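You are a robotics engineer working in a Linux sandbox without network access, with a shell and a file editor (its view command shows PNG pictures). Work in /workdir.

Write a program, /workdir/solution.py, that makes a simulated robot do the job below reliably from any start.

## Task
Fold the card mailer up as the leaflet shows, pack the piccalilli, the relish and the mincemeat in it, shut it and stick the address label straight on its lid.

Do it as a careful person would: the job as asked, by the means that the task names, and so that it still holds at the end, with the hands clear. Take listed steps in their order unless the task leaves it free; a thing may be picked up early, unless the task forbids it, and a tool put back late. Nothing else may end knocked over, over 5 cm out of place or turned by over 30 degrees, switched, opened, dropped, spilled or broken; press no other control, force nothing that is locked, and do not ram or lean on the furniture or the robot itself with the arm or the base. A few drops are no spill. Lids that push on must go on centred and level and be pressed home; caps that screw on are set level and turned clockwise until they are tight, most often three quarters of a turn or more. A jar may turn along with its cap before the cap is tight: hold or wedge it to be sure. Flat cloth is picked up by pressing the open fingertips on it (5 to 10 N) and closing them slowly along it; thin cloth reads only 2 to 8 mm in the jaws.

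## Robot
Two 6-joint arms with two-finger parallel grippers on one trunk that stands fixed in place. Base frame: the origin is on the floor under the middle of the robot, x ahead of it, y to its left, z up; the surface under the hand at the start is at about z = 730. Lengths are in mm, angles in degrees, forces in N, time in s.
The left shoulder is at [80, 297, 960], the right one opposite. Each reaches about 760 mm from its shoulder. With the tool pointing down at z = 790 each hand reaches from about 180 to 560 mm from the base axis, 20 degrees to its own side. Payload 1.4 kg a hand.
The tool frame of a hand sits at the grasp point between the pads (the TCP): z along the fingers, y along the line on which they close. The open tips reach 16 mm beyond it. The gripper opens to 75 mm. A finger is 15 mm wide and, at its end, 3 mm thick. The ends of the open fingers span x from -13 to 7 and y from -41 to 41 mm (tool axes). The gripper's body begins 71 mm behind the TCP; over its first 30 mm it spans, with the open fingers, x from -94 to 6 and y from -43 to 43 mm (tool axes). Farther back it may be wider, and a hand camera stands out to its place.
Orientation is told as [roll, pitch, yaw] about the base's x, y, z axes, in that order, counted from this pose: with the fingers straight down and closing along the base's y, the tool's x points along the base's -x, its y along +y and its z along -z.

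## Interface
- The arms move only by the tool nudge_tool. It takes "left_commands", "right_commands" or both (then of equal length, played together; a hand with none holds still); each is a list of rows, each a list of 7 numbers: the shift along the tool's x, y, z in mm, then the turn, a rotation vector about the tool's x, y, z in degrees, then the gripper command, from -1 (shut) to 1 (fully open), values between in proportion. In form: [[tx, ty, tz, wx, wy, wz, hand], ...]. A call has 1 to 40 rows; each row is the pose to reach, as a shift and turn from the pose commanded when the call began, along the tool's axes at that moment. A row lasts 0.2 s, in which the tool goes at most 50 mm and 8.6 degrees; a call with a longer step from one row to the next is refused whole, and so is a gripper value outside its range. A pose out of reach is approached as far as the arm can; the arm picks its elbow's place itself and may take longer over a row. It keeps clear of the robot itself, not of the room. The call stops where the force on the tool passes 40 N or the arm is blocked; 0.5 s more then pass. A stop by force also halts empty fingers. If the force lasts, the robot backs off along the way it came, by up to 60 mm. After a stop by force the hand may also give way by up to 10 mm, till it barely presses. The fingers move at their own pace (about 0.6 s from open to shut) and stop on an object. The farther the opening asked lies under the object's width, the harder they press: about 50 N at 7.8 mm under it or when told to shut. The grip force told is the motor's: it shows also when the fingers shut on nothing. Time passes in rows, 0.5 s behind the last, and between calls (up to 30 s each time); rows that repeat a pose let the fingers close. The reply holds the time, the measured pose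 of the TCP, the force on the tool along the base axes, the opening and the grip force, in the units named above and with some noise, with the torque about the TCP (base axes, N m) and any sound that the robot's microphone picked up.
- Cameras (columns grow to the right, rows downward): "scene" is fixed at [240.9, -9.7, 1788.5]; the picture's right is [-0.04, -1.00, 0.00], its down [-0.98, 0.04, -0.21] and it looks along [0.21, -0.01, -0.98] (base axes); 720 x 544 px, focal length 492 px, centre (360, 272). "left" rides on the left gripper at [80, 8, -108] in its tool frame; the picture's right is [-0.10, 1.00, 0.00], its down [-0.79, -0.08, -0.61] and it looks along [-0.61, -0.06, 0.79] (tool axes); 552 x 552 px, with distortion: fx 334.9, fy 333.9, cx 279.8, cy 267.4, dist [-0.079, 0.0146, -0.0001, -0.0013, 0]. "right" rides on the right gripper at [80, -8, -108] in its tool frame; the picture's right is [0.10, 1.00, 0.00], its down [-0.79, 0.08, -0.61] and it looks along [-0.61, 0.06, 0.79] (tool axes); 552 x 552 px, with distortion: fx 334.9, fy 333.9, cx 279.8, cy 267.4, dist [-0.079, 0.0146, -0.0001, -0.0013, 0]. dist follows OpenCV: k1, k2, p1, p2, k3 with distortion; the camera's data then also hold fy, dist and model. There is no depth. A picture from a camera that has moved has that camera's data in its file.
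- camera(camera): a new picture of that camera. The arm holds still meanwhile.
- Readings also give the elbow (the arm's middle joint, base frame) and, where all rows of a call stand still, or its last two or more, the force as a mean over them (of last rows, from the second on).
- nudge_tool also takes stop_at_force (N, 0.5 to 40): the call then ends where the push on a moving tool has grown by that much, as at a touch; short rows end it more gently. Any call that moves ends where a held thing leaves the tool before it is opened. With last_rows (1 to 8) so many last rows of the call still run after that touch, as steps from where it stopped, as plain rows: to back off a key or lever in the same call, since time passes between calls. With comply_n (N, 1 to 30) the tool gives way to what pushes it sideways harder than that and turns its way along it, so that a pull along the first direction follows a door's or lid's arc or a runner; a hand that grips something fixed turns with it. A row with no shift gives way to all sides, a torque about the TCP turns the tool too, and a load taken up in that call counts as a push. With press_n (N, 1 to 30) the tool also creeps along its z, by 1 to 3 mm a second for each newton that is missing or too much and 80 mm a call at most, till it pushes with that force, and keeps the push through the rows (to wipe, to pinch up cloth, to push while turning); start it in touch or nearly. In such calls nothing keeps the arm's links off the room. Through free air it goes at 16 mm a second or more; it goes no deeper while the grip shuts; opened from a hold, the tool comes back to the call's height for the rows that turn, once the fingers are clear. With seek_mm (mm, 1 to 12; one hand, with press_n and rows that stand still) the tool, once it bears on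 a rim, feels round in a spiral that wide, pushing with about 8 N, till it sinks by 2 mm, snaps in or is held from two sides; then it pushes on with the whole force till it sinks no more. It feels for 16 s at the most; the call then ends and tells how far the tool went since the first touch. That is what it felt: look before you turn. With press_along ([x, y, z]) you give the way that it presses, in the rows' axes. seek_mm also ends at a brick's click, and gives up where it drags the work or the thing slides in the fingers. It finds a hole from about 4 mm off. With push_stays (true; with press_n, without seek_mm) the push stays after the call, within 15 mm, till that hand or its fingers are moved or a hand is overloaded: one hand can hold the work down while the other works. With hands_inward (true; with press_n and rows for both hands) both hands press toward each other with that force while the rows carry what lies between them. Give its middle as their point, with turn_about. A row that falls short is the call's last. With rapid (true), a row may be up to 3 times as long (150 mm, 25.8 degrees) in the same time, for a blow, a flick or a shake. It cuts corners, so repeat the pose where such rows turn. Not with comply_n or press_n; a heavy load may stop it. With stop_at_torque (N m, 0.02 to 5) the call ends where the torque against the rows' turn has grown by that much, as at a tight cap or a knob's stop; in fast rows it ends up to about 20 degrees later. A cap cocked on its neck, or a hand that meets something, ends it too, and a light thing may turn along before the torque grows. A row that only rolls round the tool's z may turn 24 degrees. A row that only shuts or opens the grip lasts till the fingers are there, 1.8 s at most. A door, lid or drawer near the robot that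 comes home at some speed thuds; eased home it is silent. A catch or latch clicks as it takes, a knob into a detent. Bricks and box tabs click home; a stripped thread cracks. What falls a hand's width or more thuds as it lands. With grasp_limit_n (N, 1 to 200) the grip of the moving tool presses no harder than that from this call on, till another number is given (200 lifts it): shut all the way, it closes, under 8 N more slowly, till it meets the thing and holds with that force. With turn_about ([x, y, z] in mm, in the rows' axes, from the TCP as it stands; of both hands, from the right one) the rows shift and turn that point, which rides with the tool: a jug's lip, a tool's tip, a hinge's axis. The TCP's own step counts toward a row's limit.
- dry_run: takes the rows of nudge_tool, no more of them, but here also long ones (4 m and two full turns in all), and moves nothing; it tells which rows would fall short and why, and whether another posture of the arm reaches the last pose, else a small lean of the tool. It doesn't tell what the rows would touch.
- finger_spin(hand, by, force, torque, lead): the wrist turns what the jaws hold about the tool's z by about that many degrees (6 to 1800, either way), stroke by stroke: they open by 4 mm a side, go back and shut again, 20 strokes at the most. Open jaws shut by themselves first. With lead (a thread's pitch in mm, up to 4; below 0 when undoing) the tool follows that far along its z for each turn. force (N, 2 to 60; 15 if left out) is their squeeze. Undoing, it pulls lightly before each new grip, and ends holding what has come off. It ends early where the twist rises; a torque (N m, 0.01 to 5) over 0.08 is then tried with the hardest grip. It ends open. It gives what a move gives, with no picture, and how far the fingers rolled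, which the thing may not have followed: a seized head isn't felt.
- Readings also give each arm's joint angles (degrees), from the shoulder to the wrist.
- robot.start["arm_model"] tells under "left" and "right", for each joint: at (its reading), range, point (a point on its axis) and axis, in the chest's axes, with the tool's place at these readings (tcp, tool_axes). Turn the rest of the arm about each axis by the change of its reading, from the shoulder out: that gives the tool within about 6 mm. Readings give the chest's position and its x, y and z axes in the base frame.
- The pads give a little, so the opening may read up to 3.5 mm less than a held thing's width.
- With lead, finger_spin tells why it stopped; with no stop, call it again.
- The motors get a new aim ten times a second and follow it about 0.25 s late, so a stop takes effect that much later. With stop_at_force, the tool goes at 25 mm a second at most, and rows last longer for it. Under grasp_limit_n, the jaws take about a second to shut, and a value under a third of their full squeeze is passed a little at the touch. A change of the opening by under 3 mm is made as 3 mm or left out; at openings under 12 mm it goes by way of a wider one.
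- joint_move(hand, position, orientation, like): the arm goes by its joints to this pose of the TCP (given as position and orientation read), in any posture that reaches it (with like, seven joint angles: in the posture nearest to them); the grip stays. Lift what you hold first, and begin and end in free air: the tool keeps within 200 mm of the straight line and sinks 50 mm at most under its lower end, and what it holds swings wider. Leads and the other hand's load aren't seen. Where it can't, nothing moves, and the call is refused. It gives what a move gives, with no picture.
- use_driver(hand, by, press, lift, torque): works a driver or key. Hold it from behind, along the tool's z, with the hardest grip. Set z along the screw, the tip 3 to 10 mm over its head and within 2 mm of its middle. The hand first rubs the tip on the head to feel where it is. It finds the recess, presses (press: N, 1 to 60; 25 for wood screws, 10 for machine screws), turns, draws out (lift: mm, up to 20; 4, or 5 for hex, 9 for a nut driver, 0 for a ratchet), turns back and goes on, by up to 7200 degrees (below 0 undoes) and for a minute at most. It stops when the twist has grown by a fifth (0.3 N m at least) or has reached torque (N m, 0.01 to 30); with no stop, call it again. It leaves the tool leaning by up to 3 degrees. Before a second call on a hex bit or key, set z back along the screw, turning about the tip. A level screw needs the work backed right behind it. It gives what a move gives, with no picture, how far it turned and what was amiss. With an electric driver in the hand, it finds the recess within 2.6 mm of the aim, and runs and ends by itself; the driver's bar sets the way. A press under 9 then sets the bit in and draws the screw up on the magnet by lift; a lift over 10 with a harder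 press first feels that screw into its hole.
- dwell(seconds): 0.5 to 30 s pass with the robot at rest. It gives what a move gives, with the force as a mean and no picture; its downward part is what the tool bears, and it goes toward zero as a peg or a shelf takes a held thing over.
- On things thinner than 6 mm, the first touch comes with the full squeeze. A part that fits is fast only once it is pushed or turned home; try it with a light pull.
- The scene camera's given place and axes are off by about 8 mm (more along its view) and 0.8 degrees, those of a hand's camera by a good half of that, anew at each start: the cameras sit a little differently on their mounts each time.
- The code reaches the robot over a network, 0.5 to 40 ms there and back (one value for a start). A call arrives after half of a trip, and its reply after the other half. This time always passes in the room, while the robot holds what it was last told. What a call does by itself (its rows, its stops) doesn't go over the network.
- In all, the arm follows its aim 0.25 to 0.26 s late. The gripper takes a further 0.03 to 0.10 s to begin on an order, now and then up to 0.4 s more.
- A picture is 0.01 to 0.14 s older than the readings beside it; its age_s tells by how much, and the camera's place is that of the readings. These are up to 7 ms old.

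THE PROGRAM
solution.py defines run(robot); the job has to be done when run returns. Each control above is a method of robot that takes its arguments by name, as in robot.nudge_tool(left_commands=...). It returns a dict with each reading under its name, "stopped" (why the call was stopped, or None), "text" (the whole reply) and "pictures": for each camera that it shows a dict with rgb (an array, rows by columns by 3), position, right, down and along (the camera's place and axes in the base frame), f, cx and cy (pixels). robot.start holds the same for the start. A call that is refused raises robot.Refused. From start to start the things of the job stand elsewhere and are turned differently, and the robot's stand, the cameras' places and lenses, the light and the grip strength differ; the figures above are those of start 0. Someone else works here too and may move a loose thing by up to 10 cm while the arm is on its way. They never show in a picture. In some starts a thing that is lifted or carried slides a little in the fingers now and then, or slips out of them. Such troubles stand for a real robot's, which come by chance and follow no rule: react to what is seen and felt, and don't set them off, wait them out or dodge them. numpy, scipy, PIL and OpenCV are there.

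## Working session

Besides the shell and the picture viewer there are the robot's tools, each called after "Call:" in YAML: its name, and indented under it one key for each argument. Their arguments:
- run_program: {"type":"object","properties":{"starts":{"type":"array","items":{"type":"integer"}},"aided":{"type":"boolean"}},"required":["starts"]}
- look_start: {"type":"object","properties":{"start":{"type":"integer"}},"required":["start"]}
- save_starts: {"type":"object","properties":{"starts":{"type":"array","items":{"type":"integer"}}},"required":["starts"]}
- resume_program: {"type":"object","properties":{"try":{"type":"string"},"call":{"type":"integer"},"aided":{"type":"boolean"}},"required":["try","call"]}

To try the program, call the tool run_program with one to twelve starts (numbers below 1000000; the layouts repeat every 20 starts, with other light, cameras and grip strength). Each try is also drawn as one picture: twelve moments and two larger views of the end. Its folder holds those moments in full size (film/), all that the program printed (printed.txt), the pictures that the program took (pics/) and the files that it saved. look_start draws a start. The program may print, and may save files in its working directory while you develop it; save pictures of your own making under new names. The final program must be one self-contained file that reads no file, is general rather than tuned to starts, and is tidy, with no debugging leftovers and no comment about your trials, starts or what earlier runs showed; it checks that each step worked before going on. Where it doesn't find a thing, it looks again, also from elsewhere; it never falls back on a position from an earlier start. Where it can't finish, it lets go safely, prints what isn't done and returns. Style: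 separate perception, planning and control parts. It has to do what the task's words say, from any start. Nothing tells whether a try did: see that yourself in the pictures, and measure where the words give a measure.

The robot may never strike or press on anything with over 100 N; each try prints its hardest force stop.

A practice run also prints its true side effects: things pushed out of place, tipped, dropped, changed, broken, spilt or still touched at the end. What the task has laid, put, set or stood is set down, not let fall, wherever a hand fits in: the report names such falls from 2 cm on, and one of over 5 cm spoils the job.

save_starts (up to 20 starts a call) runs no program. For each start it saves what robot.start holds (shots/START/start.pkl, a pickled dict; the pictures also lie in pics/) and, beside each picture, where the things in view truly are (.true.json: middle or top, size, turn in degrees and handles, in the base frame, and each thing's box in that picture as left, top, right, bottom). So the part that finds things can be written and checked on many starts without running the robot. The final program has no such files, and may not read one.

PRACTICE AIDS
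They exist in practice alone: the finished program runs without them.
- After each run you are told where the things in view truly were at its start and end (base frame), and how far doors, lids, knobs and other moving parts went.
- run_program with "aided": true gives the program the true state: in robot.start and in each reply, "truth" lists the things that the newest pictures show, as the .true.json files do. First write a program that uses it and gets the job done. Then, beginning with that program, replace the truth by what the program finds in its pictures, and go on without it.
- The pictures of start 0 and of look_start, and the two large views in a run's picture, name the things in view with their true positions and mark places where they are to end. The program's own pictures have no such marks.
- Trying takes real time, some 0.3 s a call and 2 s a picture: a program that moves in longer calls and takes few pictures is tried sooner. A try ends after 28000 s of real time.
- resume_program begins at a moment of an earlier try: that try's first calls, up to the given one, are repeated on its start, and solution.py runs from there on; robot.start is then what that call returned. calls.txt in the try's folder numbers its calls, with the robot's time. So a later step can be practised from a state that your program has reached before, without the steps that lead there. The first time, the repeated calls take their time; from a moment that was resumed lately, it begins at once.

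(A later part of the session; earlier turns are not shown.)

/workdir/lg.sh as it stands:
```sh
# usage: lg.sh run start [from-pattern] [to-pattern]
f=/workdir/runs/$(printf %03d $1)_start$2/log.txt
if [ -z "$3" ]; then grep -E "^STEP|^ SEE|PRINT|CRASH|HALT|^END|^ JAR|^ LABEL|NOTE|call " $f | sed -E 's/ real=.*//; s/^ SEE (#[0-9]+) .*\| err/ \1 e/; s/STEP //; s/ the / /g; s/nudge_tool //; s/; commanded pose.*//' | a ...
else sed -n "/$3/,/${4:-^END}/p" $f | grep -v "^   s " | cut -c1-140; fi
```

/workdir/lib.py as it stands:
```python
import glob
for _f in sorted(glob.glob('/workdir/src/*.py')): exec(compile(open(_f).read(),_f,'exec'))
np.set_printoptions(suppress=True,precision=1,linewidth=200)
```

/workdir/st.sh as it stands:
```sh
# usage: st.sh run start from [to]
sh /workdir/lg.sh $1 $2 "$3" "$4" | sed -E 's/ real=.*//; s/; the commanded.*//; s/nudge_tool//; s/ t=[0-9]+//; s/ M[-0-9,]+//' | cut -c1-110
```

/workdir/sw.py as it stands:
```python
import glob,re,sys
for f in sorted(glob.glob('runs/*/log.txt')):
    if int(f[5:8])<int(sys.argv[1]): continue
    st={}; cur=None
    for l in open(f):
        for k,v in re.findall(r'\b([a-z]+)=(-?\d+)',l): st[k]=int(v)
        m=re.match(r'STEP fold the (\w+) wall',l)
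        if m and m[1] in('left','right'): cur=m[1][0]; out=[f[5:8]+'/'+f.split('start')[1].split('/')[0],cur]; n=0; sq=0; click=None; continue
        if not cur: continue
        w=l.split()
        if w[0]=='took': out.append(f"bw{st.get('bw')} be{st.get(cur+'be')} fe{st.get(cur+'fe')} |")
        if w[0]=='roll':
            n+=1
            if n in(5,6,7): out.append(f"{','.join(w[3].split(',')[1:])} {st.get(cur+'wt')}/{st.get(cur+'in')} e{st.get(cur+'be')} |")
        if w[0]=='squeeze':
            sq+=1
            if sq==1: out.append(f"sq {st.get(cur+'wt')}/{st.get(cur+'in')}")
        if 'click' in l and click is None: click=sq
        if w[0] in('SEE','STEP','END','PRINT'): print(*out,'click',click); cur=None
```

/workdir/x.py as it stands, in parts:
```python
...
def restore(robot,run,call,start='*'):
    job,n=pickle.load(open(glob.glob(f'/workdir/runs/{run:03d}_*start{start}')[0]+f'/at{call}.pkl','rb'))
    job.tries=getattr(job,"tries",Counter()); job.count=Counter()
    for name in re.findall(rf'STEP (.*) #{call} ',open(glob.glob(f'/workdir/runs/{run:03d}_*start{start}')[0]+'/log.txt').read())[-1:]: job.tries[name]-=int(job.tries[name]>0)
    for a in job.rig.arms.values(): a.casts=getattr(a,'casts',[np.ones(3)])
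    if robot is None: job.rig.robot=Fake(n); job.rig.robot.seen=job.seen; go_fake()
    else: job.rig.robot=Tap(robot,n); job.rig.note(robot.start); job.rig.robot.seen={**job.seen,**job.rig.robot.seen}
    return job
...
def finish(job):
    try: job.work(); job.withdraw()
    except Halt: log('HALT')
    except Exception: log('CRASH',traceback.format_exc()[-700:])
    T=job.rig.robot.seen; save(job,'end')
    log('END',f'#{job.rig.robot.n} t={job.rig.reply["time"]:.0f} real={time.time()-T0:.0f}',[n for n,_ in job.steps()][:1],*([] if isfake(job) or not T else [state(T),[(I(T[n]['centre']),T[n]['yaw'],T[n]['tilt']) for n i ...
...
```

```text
truly, at the start (base frame, mm): card mailer middle [344.0, -69.0, 740.0], turned -91.0 degrees; piccalilli middle [273.0, 247.0, 758.0], turned 4.0 degrees; card mailer inside top [348.0, -69.0, 742.0], turned -91.0 degrees; relish middle [334.0, 321.0, 758.0], turned -52.0 degrees; mincemeat middle [577.0, 270.0, 758.0], turned 14.0 degrees; address label middle [455.0, -406.0, 814.0], turned -91.0 degrees; card mailer front wall middle [266.0, -68.0, 740.0], turned to 0.0 degrees (shut 90.0, open 0.0); card mailer right outer wall middle [342.0, -187.0, 740.0], turned to 0.0 degrees (shut 90.0, open 0.0); card mailer back wall middle [422.0, -71.0, 740.0], turned to -0.0 degrees (shut 90.0, open 0.0); parcel project board middle [411.0, -70.0, 734.0], turned -91.0 degrees; card mailer right front ear middle [266.0, -178.0, 740.0], turned to -0.0 degrees (shut 90.0, open 0.0); card mailer right wall top middle [342.0, -217.0, 740.0], turned to -0.0 degrees (shut 90.0, open 0.0); card mailer right back ear middle [419.0, -180.0, 740.0], turned to 0.0 degrees (shut 90.0, open 0.0); card mailer left outer wall middle [346.0, 48.0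, 740.0], turned to 0.0 degrees (shut 90.0, open 0.0); card mailer left front ear middle [269.0, 42.0, 740.0], turned to -0.0 degrees (shut 90.0, open 0.0); card mailer right inner wall middle [341.0, -246.0, 740.0], turned to -0.0 degrees (shut 90.0, open 0.0)
truly, at the end (base frame, mm): address label middle [414.0, 16.0, 793.0], turned -84.0 degrees; label feeder middle [507.0, -407.0, 776.0], turned -90.0 degrees; card mailer left wall top middle [405.0, 124.0, 794.0], turned to 90.4 degrees (shut 90.0, open 0.0); card mailer left outer wall middle [405.0, 127.0, 767.0], turned to 89.5 degrees (shut 90.0, open 0.0); card mailer left inner wall middle [405.0, 120.0, 768.0], turned to 88.8 degrees (shut 90.0, open 0.0); card mailer left lid wing middle [406.0, 116.0, 772.0], turned to 89.6 degrees (shut 90.0, open 0.0)
truly, parts that move: card mailer front wall turns from 90 (shut) to 0 (open) degrees: 0 at the start, 0 to 135.6 on the way, 89.3 at the end; card mailer right outer wall turns from 90 (shut) to 0 (open) degrees: 0 at the start, 0 to 90.5 on the way, 89.5 at the end; card mailer back wall turns from 90 (shut) to 0 (open) degrees: -0 at the start, -0 to 144.9 on the way, 91.1 at the end; card mailer right front ear turns from 90 (shut) to 0 (open) degrees: -0 at the start, -2.4 to 152.4 on the way, 89.4 at the end; card mailer right wall top turns from 90 (shut) to 0 (open) degrees: -0 at the start, -0 to 92.9 on the way, 83.2 at the end; card mailer right back ear turns from 90 (shut) to 0 (open) degrees: 0 at the start, -19.7 to 165 on the way, 89.5 at the end; card mailer left outer wall turns from 90 (shut) to 0 (open) degrees: 0 at the start, -0.5 to 90.5 on the way, 89.5 at the end; card mailer left front ear turns from 90 (shut) to 0 (open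) degrees: -0 at the start, -2.4 to 155.5 on the way, 89.4 at the end

start 314: the program ran to its end; ended at 1624 s after 721 calls; force stops 0; side effects: none; picture: runs/094_start314/film.png
truly, at the start (base frame, mm): card mailer middle [351.0, -105.0, 740.0], turned -89.0 degrees; piccalilli middle [290.0, 232.0, 758.0], turned 161.0 degrees; card mailer inside top [355.0, -105.0, 742.0], turned -89.0 degrees; relish middle [438.0, 340.0, 755.0], turned -14.0 degrees; mincemeat middle [599.0, 225.0, 758.0], turned -38.0 degrees; address label middle [472.0, -438.0, 814.0], turned -89.0 degrees; card mailer right outer wall middle [353.0, -222.0, 740.0], turned to 0.0 degrees (shut 90.0, open 0.0); card mailer right wall top middle [354.0, -252.0, 740.0], turned to -0.0 degrees (shut 90.0, open 0.0); card mailer right back ear middle [430.0, -213.0, 740.0], turned to 0.0 degrees (shut 90.0, open 0.0); card mailer right front ear middle [276.0, -216.0, 740.0], turned to -0.0 degrees (shut 90.0, open 0.0); card mailer back wall middle [430.0, -103.0, 740.0], turned to -0.0 degrees (shut 90.0, open 0.0); card mailer front wall middle [274.0, -106.0, 740.0], turned to 0.0 degrees (shut 90.0, open 0.0); parcel project board middle [418.0, -104.0, 734.0], turned -89.0 degrees; card mailer right inner wall middle [354.0, -281.0, 740.0], turned to -0.0 degrees (shut 90.0, open 0.0); card mailer left inner wall middle [349.0, 72.0, 740.0], turned to -0.0 degrees (shut 90.0, open 0.0); card mailer right lid wing middle [508.0, -201.0, 740.0], turned to 0.0 degrees (shut 90.0, open 0.0)
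truly, at the end (base frame, mm): address label middle [389.0, 26.0, 793.0], turned -87.0 degrees; label feeder middle [525.0, -438.0, 776.0], turned -88.0 degrees; card mailer left wall top middle [383.0, 136.0, 793.0], turned to 91.2 degrees (shut 90.0, open 0.0); card mailer left outer wall middle [383.0, 140.0, 767.0], turned to 89.5 degrees (shut 90.0, open 0.0); card mailer left inner wall middle [383.0, 132.0, 768.0], turned to 88.0 degrees (shut 90.0, open 0.0); card mailer left lid wing middle [384.0, 128.0, 772.0], turned to 88.8 degrees (shut 90.0, open 0.0)
truly, parts that move: card mailer right outer wall turns from 90 (shut) to 0 (open) degrees: 0 at the start, 0 to 90.5 on the way, 89.5 at the end; card mailer right wall top turns from 90 (shut) to 0 (open) degrees: -0 at the start, -0 to 88.8 on the way, 80.4 at the end; card mailer right back ear turns from 90 (shut) to 0 (open) degrees: 0 at the start, -13.7 to 160.6 on the way, 89.5 at the end; card mailer right front ear turns from 90 (shut) to 0 (open) degrees: -0 at the start, -6.6 to 156.3 on the way, 89.4 at the end; card mailer back wall turns from 90 (shut) to 0 (open) degrees: -0 at the start, -0 to 142.6 on the way, 91.1 at the end; card mailer front wall turns from 90 (shut) to 0 (open) degrees: 0 at the start, 0 to 137.8 on the way, 89.3 at the end; card mailer right inner wall turns from 90 (shut) to 0 (open) degrees: -0 at the start, -0 to 108.9 on the way, 98.7 at the end; card mailer left inner wall turns from 90 (shut) to 0 (open) degrees: -0 at the start, -0 to 108.3 on the way, 88 at the end

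start 315: the program crashed; ended at 258 s after 106 calls; force stops 0; side effects: none; picture: runs/094_start315/film.png
truly, at the start (base frame, mm): card mailer middle [401.0, 22.0, 740.0], turned -91.0 degrees; piccalilli middle [306.0, 264.0, 758.0], turned 97.0 degrees; card mailer inside top [405.0, 22.0, 742.0], turned -91.0 degrees; relish middle [340.0, 346.0, 758.0], turned 78.0 degrees; mincemeat middle [582.0, 310.0, 758.0], turned -76.0 degrees; address label middle [513.0, -314.0, 814.0], turned -91.0 degrees; label feeder middle [565.0, -315.0, 776.0], turned -91.0 degrees; card mailer right inner wall middle [399.0, -154.0, 740.0], turned to -0.0 degrees (shut 90.0, open 0.0); card mailer right wall top middle [399.0, -125.0, 740.0], turned to -0.0 degrees (shut 90.0, open 0.0); card mailer right front ear middle [323.0, -86.0, 740.0], turned to -0.0 degrees (shut 90.0, open 0.0); card mailer right outer wall middle [400.0, -95.0, 740.0], turned to 0.0 degrees (shut 90.0, open 0.0); card mailer right back ear middle [476.0, -88.0, 740.0], turned to 0.0 degrees (shut 90.0, open 0.0); card mailer left inner wall middle [404.0, 199.0, 740.0], turned to -0.0 degrees (shut 90.0, open 0.0)
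truly, at the end (base frame, mm): card mailer middle [401.0, 22.0, 740.0], turned -91.0 degrees; piccalilli middle [306.0, 264.0, 758.0], turned 97.0 degrees; card mailer inside top [405.0, 22.0, 742.0], turned -91.0 degrees; relish middle [340.0, 346.0, 758.0], turned 78.0 degrees; mincemeat middle [582.0, 310.0, 758.0], turned -76.0 degrees; address label middle [513.0, -314.0, 814.0], turned -91.0 degrees; card mailer front wall middle [323.0, 23.0, 740.0], turned to 0.0 degrees (shut 90.0, open 0.0); parcel project board middle [468.0, 22.0, 734.0], turned -91.0 degrees; card mailer left outer wall middle [403.0, 140.0, 740.0], turned to 0.0 degrees (shut 90.0, open 0.0); card mailer back wall middle [479.0, 21.0, 740.0], turned to -0.0 degrees (shut 90.0, open 0.0); card mailer left front ear middle [326.0, 133.0, 740.0], turned to -0.0 degrees (shut 90.0, open 0.0); card mailer left back ear middle [479.0, 131.0, 740.0], turned to 0.0 degrees (shut 90.0, open 0.0); card mailer left wall top middle [403.0, 170.0, 740.0], turned to -0.0 degrees (shut 90.0, open 0.0); card mailer left inner wall middle [404.0, 199.0, 740.0], turned to -0.0 degrees (shut 90.0, open 0.0); card mailer right outer wall middle [400.0, -95.0, 740.0], turned to 0.0 degrees (shut 90.0, open 0.0); card mailer right front ear middle [323.0, -86.0, 740.0], turned to -0.0 degrees (shut 90.0, open 0.0)
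truly, parts that move: card mailer right inner wall turns from 90 (shut) to 0 (open) degrees: -0 at the start, -0 to -0 on the way, -0 at the end; card mailer right wall top turns from 90 (shut) to 0 (open) degrees: -0 at the start, -0 to -0 on the way, -0 at the end; card mailer right front ear turns from 90 (shut) to 0 (open) degrees: -0 at the start, -0 to -0 on the way, -0 at the end; card mailer right outer wall turns from 90 (shut) to 0 (open) degrees: 0 at the start, 0 to 0 on the way, 0 at the end; card mailer right back ear turns from 90 (shut) to 0 (open) degrees: 0 at the start, 0 to 0 on the way, 0 at the end; card mailer left inner wall turns from 90 (shut) to 0 (open) degrees: -0 at the start, -0 to -0 on the way, -0 at the end; card mailer left wall top turns from 90 (shut) to 0 (open) degrees: -0 at the start, -0 to -0 on the way, -0 at the end; card mailer left front ear turns from 90 (shut) to 0 (open) degrees: -0 at the start, -0 to -0 on the way, -0 at the end
Traceback (most recent call last):
  File "solution.py", line 4, in run
    HALT.add(('*',5)); finish(start(robot))
                              ~~~~~^^^^^^^
  File "/workdir/x.py", line 163, in start
    job=Job(Tap(robot)); job.survey(); T=job.rig.robot.seen
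                         ~~~~~~~~~~^^
  File "/workdir/src/e_job.py", line 57, in survey
    self.sight_blank(arm, blank)
    ~~~~~~~~~~~~~~~~^^^^^^^^^^^^
  File "/workdir/src/e_job.py", line 42, in sight_blank
    self.rig.travel(arm, tool)
    ~~~~~~~~~~~~~~~^^^^^^^^^^^
  File "/workdir/src/c_ctl.py", line 237, in travel
    return self.play({arm: by_joints(arm, arm.wanted, goal)})
           ~~~~~~~~~^^^^^^^^^^^^^^^^^^^^^^^^^^^^^^^^^^^^^^^^^
  File "/workdir/src/c_ctl.py", line 195, in play
    commands = {arm: [arm.command(*aim) for aim in zip(path, pushes[arm])] for arm, path in paths.items()}
                      ~~~~~~~~~~~^^^^^^
  File "/workdir/src/c_ctl.py", line 79, in command
    raise Trouble(f"the {self.hand} hand cannot reach {np.round(tool[:3, 3])}")
lib.Trouble: the right hand cannot reach [423.  37. 840.]
```

```bash
cd /workdir; python sw.py 94 | awk '{k=$1 $2; if(!(k in s)){s[k]=1; print}}'; sh lg.sh 94 306 | tail -12; cat runs/094_start315/log.txt
```

```text
094/304 r bw82 be93 fe74 | -101,22 39/13 e93 | -92,14 78/14 e93 | -89,12 86/30 e92 | sq 70/110 click 3
094/304 l bw88 be93 fe78 | 100,23 39/13 e93 | 93,12 81/12 e93 | 90,12 99/12 e93 | sq 72/109 click 1
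094/305 r bw82 be91 fe79 | click None
094/307 r bw82 be89 fe85 | -102,22 38/13 e90 | -95,13 63/30 e90 | -91,10 66/52 e90 | sq 70/110 click None
094/307 l bw82 be89 fe73 | 102,22 37/13 e90 | 95,14 68/24 e90 | 90,11 72/44 e90 | sq 74/106 click None
094/308 r bw82 be91 fe73 | -103,22 38/13 e91 | -95,14 71/20 e91 | -91,11 80/35 e90 | sq 70/110 click 3
094/308 l bw88 be87 fe76 | 107,23 29/12 e90 | 97,10 82/11 e90 | 91,9 99/16 e90 | sq 72/108 click 1
094/309 r bw82 be94 fe86 | -101,22 38/13 e94 | -92,11 81/14 e94 | -90,11 84/31 e95 | sq 72/108 click 3
094/309 l bw88 be86 fe93 | 103,23 39/13 e90 | 96,11 83/12 e90 | 93,10 99/15 e90 | sq 73/108 click 1
094/310 r bw81 be93 fe76 | -97,21 38/13 e93 | -88,12 76/18 e93 | -85,11 80/36 e94 | sq 71/109 click None
094/310 l bw81 be94 fe76 | 101,22 37/13 e106 | 95,11 80/12 e104 | 91,13 76/36 e105 | sq 71/109 click None
094/311 r bw81 be89 fe90 | -101,23 35/13 e90 | -92,14 67/23 e90 | -87,10 71/46 e90 | sq 69/111 click None
094/311 l bw80 be82 fe96 | 95,22 39/13 e91 | 88,14 56/37 e93 | 85,11 71/46 e95 | sq 71/109 click None
094/312 r bw80 be90 fe91 | -100,18 42/13 e91 | -91,13 64/29 e90 | -88,11 68/50 e90 | sq 71/109 click None
094/312 l bw81 be84 fe93 | 100,22 36/13 e91 | 94,12 65/28 e91 | 89,11 69/47 e90 | sq 70/110 click None
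094/313 r bw83 be94 fe71 | -103,21 38/12 e94 | -97,11 83/12 e94 | -90,12 88/26 e94 | sq 74/107 click 1
094/313 l bw88 be86 fe90 | 102,23 38/13 e90 | 96,11 82/12 e90 | 93,9 99/14 e90 | sq 72/108 click 1
094/314 r bw81 be93 fe82 | -99,22 39/13 e93 | -90,14 76/15 e93 | -88,13 82/32 e94 | sq 71/109 click 3
094/314 l bw88 be93 fe80 | 105,21 40/13 e93 | 94,13 79/12 e93 | 92,12 99/13 e92 | sq 72/108 click 1
 JAR #68 reli 476,324,738  fit 1 err 0,-1,-1 
 JAR #68 minc 620,323,738  fit 1 err -3,-2,-1 
raise front edge #68 t=151 #82 e -1,0,0 
raise lid #82 t=181 #96 e -3,1,0 
fold front wall #96 t=224 #116 e -1,-1,-1 
draw blank #116 t=274 #129 e 0,0,0 
draw blank #129 t=306 #142 e 0,1,-1 
draw blank #142 t=338 #155 e 0,0,0 
draw blank #155 t=371 #168 e 0,0,0 
draw blank #168 t=404
HALT
END #168 t=404
 NOTE blank [np.float32(0.84718555)]
 NOTE agreeing [np.int64(13), np.int64(6)]
 NOTE blank [np.float32(0.8484048)]
```

```bash
cd /workdir && sh st.sh 94 306 "draw the blank" "#142" | head -14; head -5 runs/094_start306/log.txt; sh st.sh 94 307 "fold the right wall" "SEE" | head -42
```

```text
STEP draw the blank #116
   plan l 0 |-90/0/0
  took l -49,24,23 m 3,0,4 F 0,0,-2 w2 y-91 t1 bw=39 fw=89
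  carry l -39,21,22 m 13,-3,3 F -2,0,-1 w2 t0 bw=38 fw=87
 SEE #129 y-90 t0 fw=80 | err 0,0,0 
STEP draw the blank #129
   plan l 0 |-90/0/0
  took l -48,24,23 m 3,0,4 F 0,0,-1 w2 y-90 t2 fw=88
  carry l -41,21,20 m 10,-3,1 F -1,0,0 w2 y-89 t0 bw=36
 SEE #142 y-89 t0 fw=80 | err 0,1,-1 
STEP draw the blank #142
   plan l 0 |-90/0/0
  took l -49,22,23 m 2,-2,4 F 0,0,-2 w2 y-90 t2
  carry l -41,21,20 m 11,-3,1 F -1,0,0 w2 y-89 t0
 NOTE blank [np.float32(0.58100903)]
 NOTE agreeing [np.int64(14), np.int64(14)]
frame -7,-4,0 -0.4
sightings [14, 14] [True, True]
 LABEL True err 0,1,3,1 0
STEP fold the right wall #206
   plan l 27 |-90/32/-90 |-5/53/77 0/20/0 |-40/12/0
  took l -48,47,22 m 4,-1,3 F 0,-1,-2 w2 bw=82 fw=90
  carry l -51,49,21 m 1,1,2 F 0,-1,-3 w2 y-89 bw=80
  carry l -52,53,16 m 0,5,-3 F 0,0,1 w2 t9 fw=85 low=4 lid=-5
  carry l -50,50,22 m 2,2,3 F 0,-2,-8 w2 y-88 t0 fw=90 rin=8 row=35 rwt=8
   roll r -20,-138,9 m 1,-5,-8 F 0,1,2 w28 rfe=86 rin=3 row=52 rwt=3
   roll r -16,-145,24 m 4,-6,-6 F -1,1,1 w54 rfe=88 row=74 rwt=2
   roll r -19,-140,33 m 2,-5,-5 F 0,1,1 w72 rfe=89 row=86 rwt=4
   roll r -22,-118,31 m -2,-3,-2 F 0,2,-1 w72 rbe=90 rfe=90 rin=12 row=90 rwt=14
   roll r -23,-102,22 m -2,-2,-1 F 0,2,-3 w72 rin=13 rwt=38
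   roll r -23,-95,13 m -3,-1,-1 F 0,1,-5 w62 rin=30 rwt=63
   roll r -23,-91,10 m -2,2,0 F 1,0,-4 w53 bw=81 rin=52 rwt=66
   roll r -21,-90,6 m 0,2,-1 F 0,-1,-2 w40 rin=75 rwt=68
   roll r -21,-89,4 m 0,2,-1 F 0,-1,-2 w26 rin=94
  squeeze r -22,-83,4 m -2,1,-2 F 0,0,2 w8 rin=110 rwt=70
  rub r -21,-82,3 m -1,2,-3 F -1,-1,-1 w10 rin=116 rwt=63
  squeeze r -21,-83,2 m -1,2,-4 F -1,-1,2 w8 rwt=64
  rub r -22,-83,4 m -2,2,-2 F 0,-1,-3 w10 rin=117 rwt=63
  squeeze r -22,-83,4 m -2,2,-2 F 0,0,1 w8 
  rub r -22,-83,3 m -2,2,-3 F -1,-1,-2 w10 rin=118 rwt=62
   call 234  right hand out of reach, approached as far as the arm can: row 1 (row 1: the arm can't take that 
  released r -39,-84,65 m 5,1,0 F -1,0,1 w30 rbe=88 rfe=88 rin=71 row=55 rwt=38
  pressed r -13,-84,56 m -1,0,-1 F 0,0,-11 w6 rbe=89 rin=82 row=40 rwt=41
 SEE #248 y-89 t0 bw=81 fw=81 lfe=73 rbe=89 rfe=88 rin=70 row=42 rwt=38 | err -1,1,0 rwt~51 rin~53
STEP fold the right wall #317
   plan l 27 |-90/32/-90 |-2/52/84 0/20/0 |-20/22/0
  took l -50,22,21 m 2,-2,2 F 0,0,-1 w2 y-88 bw=81 fw=90
  carry l -52,23,21 m 0,-1,2 F 0,0,-1 w2
  carry l -52,23,21 m 0,-1,2 F 0,0,-5 w2 y-89 rbe=88 row=47
   roll r -22,-100,49 m 0,9,14 F 0,3,-5 w75 rfe=89 row=80
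   roll r -29,-94,26 m -7,0,-8 F 1,1,-1 w75 rbe=89 row=87
   roll r -21,-92,33 m 1,2,1 F 1,1,0 w60 y-88 rbe=90 rfe=90 row=90
   roll r -17,-95,29 m 5,-2,1 F 1,1,-2 w46 rbe=89 rfe=89 rin=73 row=82 rwt=40
   roll r -16,-95,20 m 6,-1,3 F 0,-1,-3 w43 rbe=88 rin=91 row=83
   roll r -21,-98,5 m 2,-4,-2 F -1,-1,-1 w40 bw=82 rbe=89 rin=101 row=88 rwt=50
   roll r -21,-91,3 m 1,3,-2 F 0,-1,-1 w26 rin=107 row=89 rwt=54
  squeeze r -22,-85,4 m -1,0,-2 F 0,-1,2 w8 y-89 rbe=90 rfe=90 rin=117 row=90 rwt=62
  rub r -22,-83,3 m -1,1,-3 F -1,-1,-2 w10 rin=118
  squeeze r -21,-85,3 m -2,-1,-3 F 0,0,2 w8
  rub r -19,-85,3 m -1,0,-3 F 0,0,-2 w10
  squeeze r -20,-85,3 m -1,0,-3 F 0,0,2 w8 
```

```bash
cd /workdir && for s in 304 307 311 312 313; do echo == $s; sed -n "/STEP fold the front wall/,/STEP fold the right wall/p" runs/094_start$s/log.txt | grep -E "^STEP|SEE|  set " | sed -E 's/ real=.*//; s/ M[-0-9,]+ y[-0-9]+ t[0-9]+//; s/\| err.*//; s/ [lr] [-0-9,]+ m .* w[0-9]+//' | tr '\n' ' ' | sed 's/STEP/\n/g' | cut -c1-170; done; grep -n "def lid_push" -A22 src/d_plan.py
```

```text
== 304

 fold the front wall #139 t=331   set t=369 M341,-75,740 fw=139 lfe=-8 rfe=-8  SEE #159 fw=83  
 draw the blank #159 t=382  SEE #172 fw=83  
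 fold the back wall #172 t=417   set t=448    set t=474 bw=144 lid=10 rbe=-17  SEE #198 bw=84 fw=83 lbe=-5 rbe=-5  
 fold the right ears #198 t=492   set t=523    set t=543 bw=72 rbe=161 rfe=95  SEE #221 bw=72 fw=68 lbe=-5 rbe=93 rfe=74  
 fold the left ears #221 t=556   set t=588 M355,-1,740 lfe=162   set t=605 lbe=161  SEE #244 bw=70 fw=68 lbe=93 lfe=78 rbe=93 rfe=74  
 right the back wall #244 t=619   set t=651   SEE #259 bw=84 fw=66 lbe=93 lfe=78 rbe=93 rfe=74  
 fold the right wall #259 t=666 
== 307

 fold the front wall #99 t=254   set t=291 fw=136 lfe=-3 rfe=-3  SEE #119 fw=81  
 fold the back wall #119 t=303   set t=334    set t=361 M355,18,740 bw=144 lbe=-17 lid=9 rbe=-17  SEE #145 bw=84 fw=81 lbe=-5 rbe=-5  
 fold the right ears #145 t=380   set t=409    set t=431 rbe=154  SEE #168 bw=67 fw=71 lbe=-5 rbe=89 rfe=88  
 fold the left ears #168 t=443   set t=472    set t=491 lbe=154  SEE #191 bw=68 fw=65 lbe=89 lfe=73 rbe=89 rfe=85  
 right the back wall #191 t=503   set t=535 lid=4  SEE #206 bw=84 fw=65 lbe=89 lfe=73 rbe=89 rfe=85  
 fold the right wall #206 t=551 
== 311

 fold the front wall #99 t=242   set t=280 fw=136 lfe=-2 rfe=-2  SEE #119 bw=34 fw=80  
 draw the blank #119 t=292  SEE #132 bw=29 fw=80  
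 draw the blank #132 t=324  SEE #145 bw=29 fw=80  
 draw the blank #145 t=357  SEE #158 bw=29 fw=80  
 fold the back wall #158 t=389   set t=421 bw=132   set t=449 M360,-9,740 bw=142 lbe=-12 lid=7 rbe=-12  SEE #184 bw=83 fw=80  
 fold the right ears #184 t=468   set t=498    set t=518 rbe=154 rfe=95  SEE #207 bw=67 fw=70 rbe=89 rfe=90  
 fold the left ears #207 t=530   set t=560 M361,-8,740 lfe=166   set t=579 lbe=143  SEE #230 bw=71 fw=71 lbe=82 lfe=96 rbe=89 rfe=90  
 right the back wall #230 t=590   set t=622 lid=7  SEE #244 bw=84 fw=71 lbe=82 lfe=96 rbe=89 rfe=90  
 fold the right wall #244 t=637 
== 312

 fold the front wall #145 t=313   set t=350 fw=135 lfe=-2 rfe=-2  SEE #165 bw=39 fw=80  
 draw the blank #165 t=363  SEE #178 fw=80  
 fold the back wall #178 t=397   set t=428    set t=454 bw=144 lbe=-16 lid=9 rbe=-16  SEE #204 bw=84 fw=80 lbe=-4 rbe=-4  
 fold the right ears #204 t=473   set t=502 rfe=157   set t=521 y-90  SEE #227 bw=71 fw=70 lbe=-4 rbe=90 rfe=91  
 fold the left ears #227 t=534   set t=564    set t=582 y-91 bw=71 lbe=146  SEE #250 bw=71 fw=69 lbe=84 lfe=93 rbe=90 rfe=91  
 right the back wall #250 t=593   set t=624 M371,-3,740  SEE #264 bw=84 fw=67 lbe=84 lfe=93 rbe=90 rfe=91  
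 fold the right wall #264 t=640 
== 313

 fold the front wall #100 t=261   set t=301 M345,-69,740 fw=136 lfe=-2 rfe=-2  SEE #123 bw=41 fw=80  
 draw the blank #123 t=314  SEE #136 fw=81  
 fold the back wall #136 t=349   set t=380    set t=406 bw=145 lid=8 rbe=-20  SEE #162 bw=85 fw=80 lbe=-7 rbe=-7  
 fold the right ears #162 t=424   set t=456 fw=69 rfe=152   set t=474 rbe=163  SEE #185 bw=74 fw=64 lbe=-7 rbe=94 rfe=70  
 fold the left ears #185 t=488   set t=518    set t=537 bw=72 lbe=150  SEE #208 bw=71 fw=71 lbe=87 lfe=90 rbe=94 rfe=70  
 right the back wall #208 t=549   set t=580 lid=5  SEE #222 bw=85 fw=70 lbe=87 lfe=90 rbe=94 rfe=70  
 fold the right wall #222 t=595 
510:def lid_push(mailer, spot, top):
511-    """The shut fingers push the raised lid from behind, near its crease, and so fold the back wall."""
512-    rest, touches = mailer.angles["back wall"], []
513-    for angle in [rest, *np.linspace(rest, top, int((top - rest) / 14) + 2)[1:]]:
514-        bent = mailer.bent({"back wall": angle})
515-        liking = tip_first(0, bent.direction("lid", Z), most=0.3)
516-        force = 3 * (angle - rest) / (spot[0] - 51.5)
517-        touches.append(face_touch(bent, "lid", spot, force, 0 if touches else 12, liking=liking))
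518-    return touches
519-
520-
521-def lid_back(mailer, angle):
522-    """The shut fingers lean the upright lid back, out of the hands' way."""
523-    rest, touches = mailer.angles["lid"], []
524-    for now in np.linspace(rest + 8, angle, 6):
525-        bent = mailer.bent({"lid": now})
526-        into = bent.direction("lid", -Z)
527-        touches.append(Touch(bent.point("lid", 182, -45, 0), into, mailer.bent({"lid": min(now, rest)}),
528-                             (now < rest) * 1.8 * into, liking=tip_first(0, into)))
529-    return touches
530-
531-
532-def bearing_low(touch, name, foot, most):
```

```bash
cd /workdir && sed -n "/STEP fold the back wall/,/SEE/p" runs/094_start307/log.txt | cut -c1-120;  sed -n "/STEP right the back wall/,/SEE/p" runs/094_start307/log.txt | cut -c1-120 | head -12; sed -n 130,262p src/a_geom.py
```

```text
STEP fold the back wall #119 t=303 real=354 cpu=18
   plan l 38 |-0/10/-150 |20/45/80 80/45/60 |-20/58/100 20/0/0
  hold t=320 l 0,181,2 m 0,1,0 F 0,0,-28 w0 bw=41 fw=81
   s t=326 r 25,-77,152 m -8,-2,-8 F -1,0,0 w60 M356,18,743 t1 bw=99 lid=6
   s t=327 r -12,-75,148 m -1,-1,0 F -1,0,1 w60 M356,18,740 t0 bw=111
   s t=329 r -50,-75,126 m 0,-1,1 F -1,0,0 w60 bw=128
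  set t=334 r -50,-76,126 m 0,-1,1 F -1,0,-1 w60 
  off t=338 r 133,-113,183 m 2,0,0 F 0,0,0 w60 bw=72
   s t=347 r 76,-60,70 m 1,2,6 F -1,0,0 w0 bw=77
   s t=349 r 50,-64,58 m -8,-2,-9 F -1,-1,1 w0 M356,18,741 bw=97
   s t=350 r 39,-63,66 m -3,-1,-1 F -1,-1,1 w0 bw=106
   s t=351 r 26,-63,61 m 1,-1,-1 F -1,0,1 w0 bw=117
   s t=353 r 10,-59,59 m 1,3,5 F -1,0,-2 w0 bw=128 lid=2
  set t=361 r -4,-61,40 m -1,1,0 F -3,0,-8 w0 M355,18,740 bw=144 lbe=-17 lid=9 rbe=-17
 SEE #145 M355,18,741 y-90 t0 bw=84 fw=81 lbe=-5 rbe=-5 | err -1,0,-1 
STEP right the back wall #191 t=503 real=651 cpu=38
   plan l 19 |-120/20/-30 |-20/58/100 -20/32/120
  hold t=512 l -24,21,1 m -2,1,0 F 0,0,-13 w0 fw=61 rfe=85
   s t=521 r 78,-52,84 m 1,3,6 F -1,-1,0 w0 bw=78
   s t=522 r 57,-58,74 m -5,-2,-8 F 0,0,0 w0 bw=92
   s t=524 r 55,-58,80 m 7,-3,-3 F -2,0,0 w0 bw=93 lid=3
  set t=535 r 54,-57,80 m 7,-2,-3 F -3,0,0 w0 lid=4
 SEE #206 M356,18,740 y-90 t0 bw=84 fw=65 lbe=89 lfe=73 rbe=89 rfe=85 | err -1,0,0 
STEP right the back wall #248 t=634 real=924 cpu=45
   plan l 16 |-90/20/-30 |-20/22/120 20/32/120
  hold t=648 l -24,21,2 m -2,1,-1 F 0,0,-13 w0 y-89 fw=77
   s t=658 r 61,-56,76 m 0,-1,-6 F 0,0,1 w0 bw=89 fw=76 rin=70
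        self.axes = np.array([unit(a) for a in np.array(model["axis"])[self.JOINTS] @ chest[:3, :3].T])
        self.screws = screws(self.points, self.axes)
        axes = Rotation.from_matrix(np.array(model["tool_axes"]).T).as_matrix()
        self.tool = chest @ pose(axes, model["tcp"])
        self.base, shoulder, elbow, wrist = self.points[:4]
        centre = self.points[5] + self.axes[5] * ((self.points[4] - self.points[5]) @ self.axes[5])
        self.centre = apply(inverse(self.tool), centre)
        self.shoulder = vec(np.linalg.norm((shoulder - self.base)[:2]), shoulder[2])
        self.links = [np.linalg.norm(b - a) for a, b in ((shoulder, elbow), (elbow, wrist), (wrist, centre))]
        self.zero = self.angles(self.tool)
        self.signs = np.sign([(self.angles(self.forward(self.at + step)) - self.zero) @ step for step in np.eye(6)])

    def chain(self, q):
        """The tool's pose, and a point on each joint's axis and its direction."""
        angles = np.radians(q - self.at)[..., None, None]
        turns = np.eye(4) + np.sin(angles) * self.screws + (1 - np.cos(angles)) * (self.screws @ self.screws)
        for i in range(1, 6):
            turns[..., i, :, :] = turns[..., i - 1, :, :] @ turns[..., i, :, :]
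        points, axes = (np.einsum("...kij,kj->...ki", turns[..., :3, :3], v) for v in (self.points, self.axes))
        return turns[..., 5, :, :] @ self.tool, points + turns[..., :3, 3], axes

    def forward(self, q):
        return self.chain(q)[0]

    def angles(self, t):
        """The arm's angles for tool poses, elbow up; beyond its reach the elbow's comes out below zero."""
        upper, fore, hand = self.links
        r = t[..., :3, :3]
        dx, dy, dz = (r @ self.centre + t[..., :3, 3] - (self.base[0], self.base[1], self.shoulder[1])).T
        swing = np.arctan2(dy, dx)
        c, s = np.cos(swing), np.sin(swing)
        side = c * r[..., 1, :].T - s * r[..., 0, :].T
        pitch = np.arctan2(c * r[..., 0, 2] + s * r[..., 1, 2], -r[..., 2, 2])
        far = np.hypot(dx, dy) - self.shoulder[0] - hand * np.sin(pitch)
        high = dz + hand * np.cos(pitch)
        bend = (far * far + high * high - upper * upper - fore * fore) / (2 * upper * fore)
        elbow = np.arccos(np.clip(bend, -1, 1)) + np.minimum(1 - bend, 0)
        raised = np.arctan2(high, far) + np.arctan2(fore * np.sin(elbow), upper + fore * np.cos(elbow))
        return np.degrees([swing, raised, elbow, pitch - raised + elbow, np.arcsin(np.clip(side[2], -1, 1)),
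                           np.arctan2(side[0], side[1])]).T

    def solve(self, t):
        return self.at + self.signs * (self.angles(t) - self.zero)

    def slack(self, q):
        """Degrees to the nearest joint limit; a nearly straight or tightly folded elbow counts as one."""
        elbow = q[..., 2]
        return np.minimum(np.minimum(q - self.range[:, 0], self.range[:, 1] - q).min(-1),
                          np.minimum(np.maximum(elbow - 22, elbow / 3), 160 - elbow))

    def forearm(self, t):
        """The middles of balls (see RADII) that stand for the wrist, its motor and the forearm, for each tool pose."""
        swing, raised, elbow, wrist = np.radians(self.angles(t)).T[:4, :, None]
        slope, pitch = raised - elbow, wrist + raised - elbow
        ahead = np.cos(swing) * X + np.sin(swing) * Y
        centre = t[:, :3, :3] @ self.centre + t[:, :3, 3]
        up, out = Z * np.cos(pitch) - ahead * np.sin(pitch), Z * np.sin(pitch) + ahead * np.cos(pitch)
        joint, along = centre + self.links[2] * up, ahead * np.cos(slope) + Z * np.sin(slope)
        return np.stack([centre, centre + 36 * out, centre + 70 * out, centre + 37 * up - 10 * out]
                        + [joint - back * along for back in (-8, 50, 100, 160, 220)], 1)

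    def weight(self, q):
        """The torque of the arm's own weight on each joint (N m), roughly."""
        tool, points, axes = self.chain(q)
        masses = ((0.8, apply(tool, (-44, 0, -90)), 6), (0.4, points[4], 4),
                  (1.0, points[2:4].mean(0), 3), (1.4, points[1:3].mean(0), 2))
        torque = np.zeros(6)
        for mass, place, count in masses:
            arms = place - points[:count]
            torque[:count] += 0.00981 * mass * (axes[:count, 1] * arms[:, 0] - axes[:count, 0] * arms[:, 1])
        return torque


# ----------------------------------------------------------------------
# The mailer: its origin is the middle of its floor's upper face, x points to the lid, y to the left
# ----------------------------------------------------------------------

THICK = 3.0
SIDES = {"left": 1, "right": -1}


def other_side(side):
    return "left" if side == "right" else "right"


def mirrored(half):
    half = np.array(half, float)
    return np.vstack([half, half[::-1] * (1, -1)])


def lift(points, z=0.0):
    return np.c_[points, np.full(len(points), z)]


def along_outline(outline, spacing, shortest=0.0):
    """Points along a closed outline, and its direction at each."""
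    points, tangents = [], []
    for a, b in zip(outline, np.roll(outline, -1, 0)):
        length = np.linalg.norm(b - a)
        if length > max(shortest, 1e-6):
            count = max(1, int(length / spacing))
            share = (np.arange(count) + 0.5) / count
            points.append(a + share[:, None] * (b - a))
            tangents.append(np.tile((b - a) / length, (count, 1)))
    return np.vstack(points), np.vstack(tangents)


class Panel:
    """A piece of the blank, as it lies flat, and the crease by which it hangs on its parent."""

    def __init__(self, parent, crease, outward, outline):
        self.parent, self.outward = parent, np.asarray(outward, float)
        self.hinge = self.outward * crease - Z * THICK / 2
        self.axis = np.cross(self.outward, Z)
        self.outline = np.array(outline, float)
        low, high = self.outline.min(0), self.outline.max(0)
        grid = np.mgrid[low[0] + 6:high[0]:13, low[1] + 6:high[1]:13].reshape(2, -1).T
        self.cloud = lift(np.vstack([along_outline(self.outline, 7.0)[0], grid[self.covers(grid)]]), -THICK / 2)

    def covers(self, points):
        a, b = self.outline, np.roll(self.outline, -1, 0)
        x, y = points[:, :1], points[:, 1:2]
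        beside = (a[:, 1] > y) != (b[:, 1] > y)
        cut = a[:, 0] + (y - a[:, 1]) * (b[:, 0] - a[:, 0]) / np.where(a[:, 1] == b[:, 1], 1, b[:, 1] - a[:, 1])
        return np.sum(beside & (x < cut), 1) % 2 == 1


def cut_panels():
    ear = np.array([(52.9, 87.4), (52.9, 130), (58.3, 134.3), (86.1, 134.3), (100.5, 109.3), (102, 87.4)])
    wing = np.array([(106, 79), (108.1, 86.9), (111.4, 93.8), (117.3, 101.2), (126.4, 109.3), (137.3, 116.6),
                     (148.5, 122.9), (181.4, 122.9), (196.9, 79)])
    outer = mirrored([(90.7, 52.7), (143.8, 52.7)])[:, ::-1]
    top = mirrored([(143.8, 48.9), (150.6, 48.5)])[:, ::-1]
```

```bash
cd /workdir && cat > solution.py <<'EOF'
import sys; sys.path.insert(0,'/workdir')
from x import *
def run(robot):
    job=restore(robot,94,119,307)
    real=Job.set_crease
    def longer(self,arm,seconds):
        real(self,arm,30)
    Job.set_crease=longer
    HALT.add('pack the piccalilli'); HALT.add(('*',2)); finish(job)
EOF
```

```text
(no output)
```

Call:
resume_program:
  try: "094_start307"
  call: 119
  aided: true

```text
start 307: the program ran to its end; ended at 962 s after 190 calls; force stops 0; side effects: none; picture: runs/095_start307/film.png
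truly, at the start (base frame, mm): card mailer middle [357.0, 18.0, 740.0], turned -90.0 degrees; piccalilli middle [330.0, 373.0, 758.0], turned 3.0 degrees; card mailer inside top [361.0, 18.0, 742.0], turned -90.0 degrees; relish middle [448.0, 358.0, 758.0], turned -90.0 degrees; mincemeat middle [534.0, 308.0, 758.0], turned -75.0 degrees; address label middle [474.0, -317.0, 814.0], turned -90.0 degrees; label feeder middle [526.0, -317.0, 776.0], turned -90.0 degrees; card mailer right inner wall middle [358.0, -159.0, 740.0], turned to -0.0 degrees (shut 90.0, open 0.0); card mailer right wall top middle [358.0, -130.0, 740.0], turned to -0.0 degrees (shut 90.0, open 0.0); card mailer right outer wall middle [358.0, -100.0, 740.0], turned to 0.0 degrees (shut 90.0, open 0.0); card mailer right front ear middle [281.0, -92.0, 740.0], turned to -0.0 degrees (shut 90.0, open 0.0); card mailer right back ear middle [434.0, -92.0, 740.0], turned to 0.0 degrees (shut 90.0, open 0.0); card mailer right lid wing middle [513.0, -80.0, 740.0], turned to 0.0 degrees (shut 90.0, open 0.0)
truly, at the end (base frame, mm): card mailer middle [358.0, -6.0, 740.0], turned -92.0 degrees; piccalilli middle [331.0, 373.0, 758.0], turned 3.0 degrees; card mailer inside top [362.0, -6.0, 742.0], turned -92.0 degrees; relish middle [449.0, 358.0, 758.0], turned -90.0 degrees; mincemeat middle [534.0, 308.0, 758.0], turned -75.0 degrees; address label middle [475.0, -317.0, 814.0], turned -90.0 degrees; card mailer right lid wing middle [439.0, -108.0, 836.0], turned to 0.0 degrees (shut 90.0, open 0.0); card mailer left lid wing middle [447.0, 89.0, 836.0], turned to 0.0 degrees (shut 90.0, open 0.0); card mailer tuck flap middle [481.0, -11.0, 897.0], turned to -1.4 degrees (shut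 90.0, open 0.0); card mailer right inner wall middle [354.0, -104.0, 797.0], turned to 65.9 degrees (shut 90.0, open 0.0); card mailer left wall top middle [361.0, 81.0, 794.0], turned to 79.5 degrees (shut 90.0, open 0.0); card mailer right wall top middle [353.0, -129.0, 786.0], turned to 44.6 degrees (shut 90.0, open 0.0); card mailer lid middle [442.0, -10.0, 836.0], turned to -24.2 degrees (shut 90.0, open 0.0); card mailer right back ear middle [387.0, -96.0, 768.0], turned to 87.4 degrees (shut 90.0, open 0.0); card mailer right front ear middle [322.0, -93.0, 768.0], turned to 87.3 degrees (shut 90.0, open 0.0); card mailer left inner wall middle [361.0, 78.0, 769.0], turned to 99.6 degrees (shut 90.0, open 0.0)
truly, parts that move: card mailer right inner wall turns from 90 (shut) to 0 (open) degrees: -0 at the start, -0 to 110.7 on the way, 65.9 at the end; card mailer right wall top turns from 90 (shut) to 0 (open) degrees: -0 at the start, -0 to 81.2 on the way, 44.6 at the end; card mailer right outer wall turns from 90 (shut) to 0 (open) degrees: 0 at the start, 0 to 90.6 on the way, 87.3 at the end; card mailer right front ear turns from 90 (shut) to 0 (open) degrees: -0 at the start, -3.3 to 156 on the way, 87.3 at the end; card mailer right back ear turns from 90 (shut) to 0 (open) degrees: 0 at the start, -16.7 to 164.6 on the way, 87.4 at the end; card mailer right lid wing turns from 90 (shut) to 0 (open) degrees: 0 at the start, 0 to 0 on the way, 0 at the end; card mailer left inner wall turns from 90 (shut) to 0 (open) degrees: -0 at the start, -0 to 108 on the way, 99.6 at the end; card mailer left wall top turns from 90 (shut) to 0 (open) degrees: -0 at the start, -0.3 to 83.8 on the way, 79.5 at the end
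```

```bash
cd /workdir && cat > sets.sh <<'EOF'
sed -n "1,/STEP pack/p" runs/$(printf %03d $1)_start$2/log.txt | grep -E "^STEP|SEE|  set " | sed -E 's/ real=.*//; s/ M[-0-9,]+( y[-0-9]+)?( t[0-9]+)?//; s/\| err.*//; s/ [lr] [-0-9,]+ m .* w[0-9]+//; s/ t=[0-9]+//' | tr '\n' ' ' | sed 's/STEP/\n/g; s/  */ /g' | cut -c1-170
EOF
sh sets.sh 95 307; python sw.py 95
```

```text
 fold the back wall #119 set set bw=144 lbe=-17 lid=9 rbe=-17 SEE #145 bw=85 fw=81 lbe=-6 lid=2 rbe=-6 
 fold the right ears #145 set set rbe=165 SEE #168 bw=69 fw=67 lbe=-6 rbe=99 rfe=93 
 fold the left ears #168 set lfe=158 set SEE #191 bw=68 fw=65 lbe=92 lfe=76 rbe=99 rfe=93 
 right the back wall #191 set lid=4 SEE #206 bw=85 fw=65 lbe=92 lfe=77 rbe=99 rfe=93 
 fold the right wall #206 SEE #249 bw=83 fw=91 lfe=77 rbe=90 rfe=90 rin=100 row=90 rwt=79 
 lean the lid back #249 set bw=80 lid=-46 SEE #266 bw=81 fw=82 lfe=76 lid=-26 rbe=90 rfe=90 rin=109 row=90 rwt=70 
 fold the left wall #266 SEE #309 bw=83 fw=83 lin=100 lwt=80 lid=-24 rbe=87 rfe=87 rin=66 rwt=45 
 fold the right wall #309 
095/307 r bw83 be99 fe93 | -101,21 39/13 e99 | -94,11 81/12 e99 | -90,11 81/34 e98 | sq 73/108 click None
095/307 l bw81 be92 fe76 | 102,23 34/13 e106 | 95,11 81/12 e103 | 91,14 78/32 e104 | sq 72/108 click None
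095/307 r click None
```

```bash
cd /workdir && sh st.sh 95 307 "fold the right wall" "SEE" | sed -n 10,28p; sh lg.sh 94 310 | sed -n '/right wall/,/pack/p' | head -14; sh st.sh 94 304 "fold the right wall" "SEE" | sed -n 11,28p; sed -n 262,285p src/a_geom.py
```

```text
   roll r -23,-117,31 m -2,-3,-2 F 0,2,-1 w72 rin=12 row=91 rwt=15
   roll r -24,-101,21 m -3,-3,-2 F 0,3,-3 w72 rin=13 rwt=39
   roll r -27,-94,11 m -6,-2,-3 F 1,1,-4 w62 rin=12 rwt=81
   roll r -24,-90,11 m -2,1,1 F 1,0,-5 w53 rbe=98 rfe=94 rin=34
   roll r -22,-89,7 m -1,1,0 F 0,0,-3 w40 rbe=94 rfe=93 rin=60 row=90
   roll r -22,-90,4 m -1,1,-1 F 0,0,-2 w24 bw=82 rbe=91 rin=82 row=89 rwt=80
  squeeze r -22,-83,5 m -1,0,-1 F 0,0,1 w8 rbe=90 rfe=90 rin=108 row=90 rwt=73
  rub r -22,-83,3 m -1,0,-3 F -1,0,-2 w11 rin=106 rwt=74
  squeeze r -22,-82,3 m -1,1,-3 F -1,0,2 w8 
  rub r -23,-83,3 m -1,0,-3 F -1,0,-2 w10 
  squeeze r -23,-83,3 m -2,0,-3 F -1,0,2 w8 
  rub r -23,-83,3 m -2,0,-3 F -1,0,-2 w10 
   call 234  right hand out of reach, approached as far as the arm can: row 1 (row 1: the arm can't take that 
  released r -42,-80,64 m 3,3,0 F -1,0,1 w31 rin=105
  pressed r -16,-83,55 m -3,-2,-2 F 0,0,-11 w5 rfe=89 rin=101 rwt=78
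 NOTE agreement 0.75
 SEE #249 y-88 t0 bw=83 fw=91 lfe=77 rbe=90 rfe=90 rin=100 row=90 rwt=79 | err -1,1,-1 bw~90 lid~-8 rwt~90 rin
STEP fold the right wall #309
HALT
fold right wall #246 t=629
   call 267 stopped in row 15 (right hand): held thing left tool #292 e -1,0,0 bw~90 lid~-6 rwt~90 rin~90
lean lid back #292 t=716
 NOTE agreement 0.69 #309 e 0,0,0 fw~90 bw~90 lid~-31 lbe~90 rwt~90 rin~90
fold left wall #309 t=748
 NOTE agreement 0.7 #352 e 1,0,0 fw~90 bw~90 lid~-27 lfe~90 lwt~90 lin~90 row~53 rwt~57 rin~53
fold right wall #352 t=832
   call 366 stopped in row 3 (right hand): held thing left tool
   call 387 heard: click #396 e -2,-1,0 lwt~90 lin~90
pack piccalilli #396 t=913
   roll r -24,-101,22 m -4,-2,-1 F 1,3,-3 w72 fw=90 rin=13 rwt=39
   roll r -24,-92,14 m -3,1,0 F 0,0,-2 w62 rin=14 rwt=78
   roll r -23,-89,12 m -3,3,2 F 1,0,-3 w53 bw=83 rbe=92 rin=30 rwt=86
   roll r -21,-88,7 m -1,3,0 F 0,0,-2 w40 rbe=91 rfe=89 rin=53 row=89 rwt=89
   roll r -20,-88,4 m 0,3,-1 F 0,-1,-2 w26 rbe=90 rin=72 rwt=90
  squeeze r -21,-82,6 m -2,0,0 F 1,0,0 w8 y-89 t4 bw=88 rfe=90 rin=110 row=90 rwt=70
  rub r -19,-83,6 m 0,0,0 F 0,0,-4 w10 y-90 t0 bw=83 rin=102 rwt=78
  squeeze r -20,-84,5 m 0,0,-1 F 0,0,0 w8 rin=103
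  rub r -18,-82,8 m 2,2,2 F -1,0,-5 w11 fw=89 rin=101
  squeeze r -19,-83,7 m 1,1,1 F 0,0,-1 w8 rbe=89 rin=102
  rub r -17,-82,7 m 3,2,1 F -1,0,-4 w11 rbe=90 rfe=89 rin=101
  released r -40,-84,63 m 1,0,-2 F -1,0,2 w30
   call 290  heard: click
  pressed r -16,-85,56 m -4,-2,-1 F 0,0,-12 w5 fw=90 rin=99 rwt=80
 SEE #298 y-89 t0 bw=88 fw=90 lfe=78 rbe=89 rfe=89 rin=99 row=90 rwt=80 | err -1,1,0 lbe~93 rwt~90 rin~90
    top = mirrored([(143.8, 48.9), (150.6, 48.5)])[:, ::-1]
    inner = mirrored([(150.6, 48.5), (200.7, 45.7), (200.7, 9.5), (203.6, 9)])[:, ::-1]
    panels = {
        "base": Panel(None, 0, X, mirrored([(-51.5, 90.7), (51.5, 90.7)])),
        "front wall": Panel("base", 51.5, -X, mirrored([(-93.7, 0.1), (-95, 5), (-98.8, 8.9), (-104, 10.3),
                                                        (-104, 87.7), (-51.5, 87.7)])),
        "back wall": Panel("base", 51.5, X, mirrored([(51.5, 87.7), (104, 87.7)])),
        "lid": Panel("back wall", 104, X, mirrored([(104, 79.5), (202, 79.5)])),
        "tuck flap": Panel("lid", 202, X, mirrored([(202, 74.7), (227.9, 74.7), (235.8, 73.2), (243.1, 68.4),
                                                    (248.1, 61.2), (249.7, 52.4)]))}
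    for side, s in SIDES.items():
        panels[side + " front ear"] = Panel("front wall", 87.4, s * Y, ear * (-1, s))
        panels[side + " back ear"] = Panel("back wall", 87.4, s * Y, ear * (1, s))
        panels[side + " lid wing"] = Panel("lid", 79, s * Y, wing * (1, s))
        panels[side + " outer wall"] = Panel("base", 90.7, s * Y, outer * (1, s))
        panels[side + " wall top"] = Panel(side + " outer wall", 143.8, s * Y, top * (1, s))
        panels[side + " inner wall"] = Panel(side + " wall top", 150.6, s * Y, inner * (1, s))
    return panels


PANELS = cut_panels()

JARS = ("piccalilli", "relish", "mincemeat")
JAR_RADIUS, JAR_HEIGHT, JAR_GRIP = 21.0, 38.0, vec(0, 0, 27)
```

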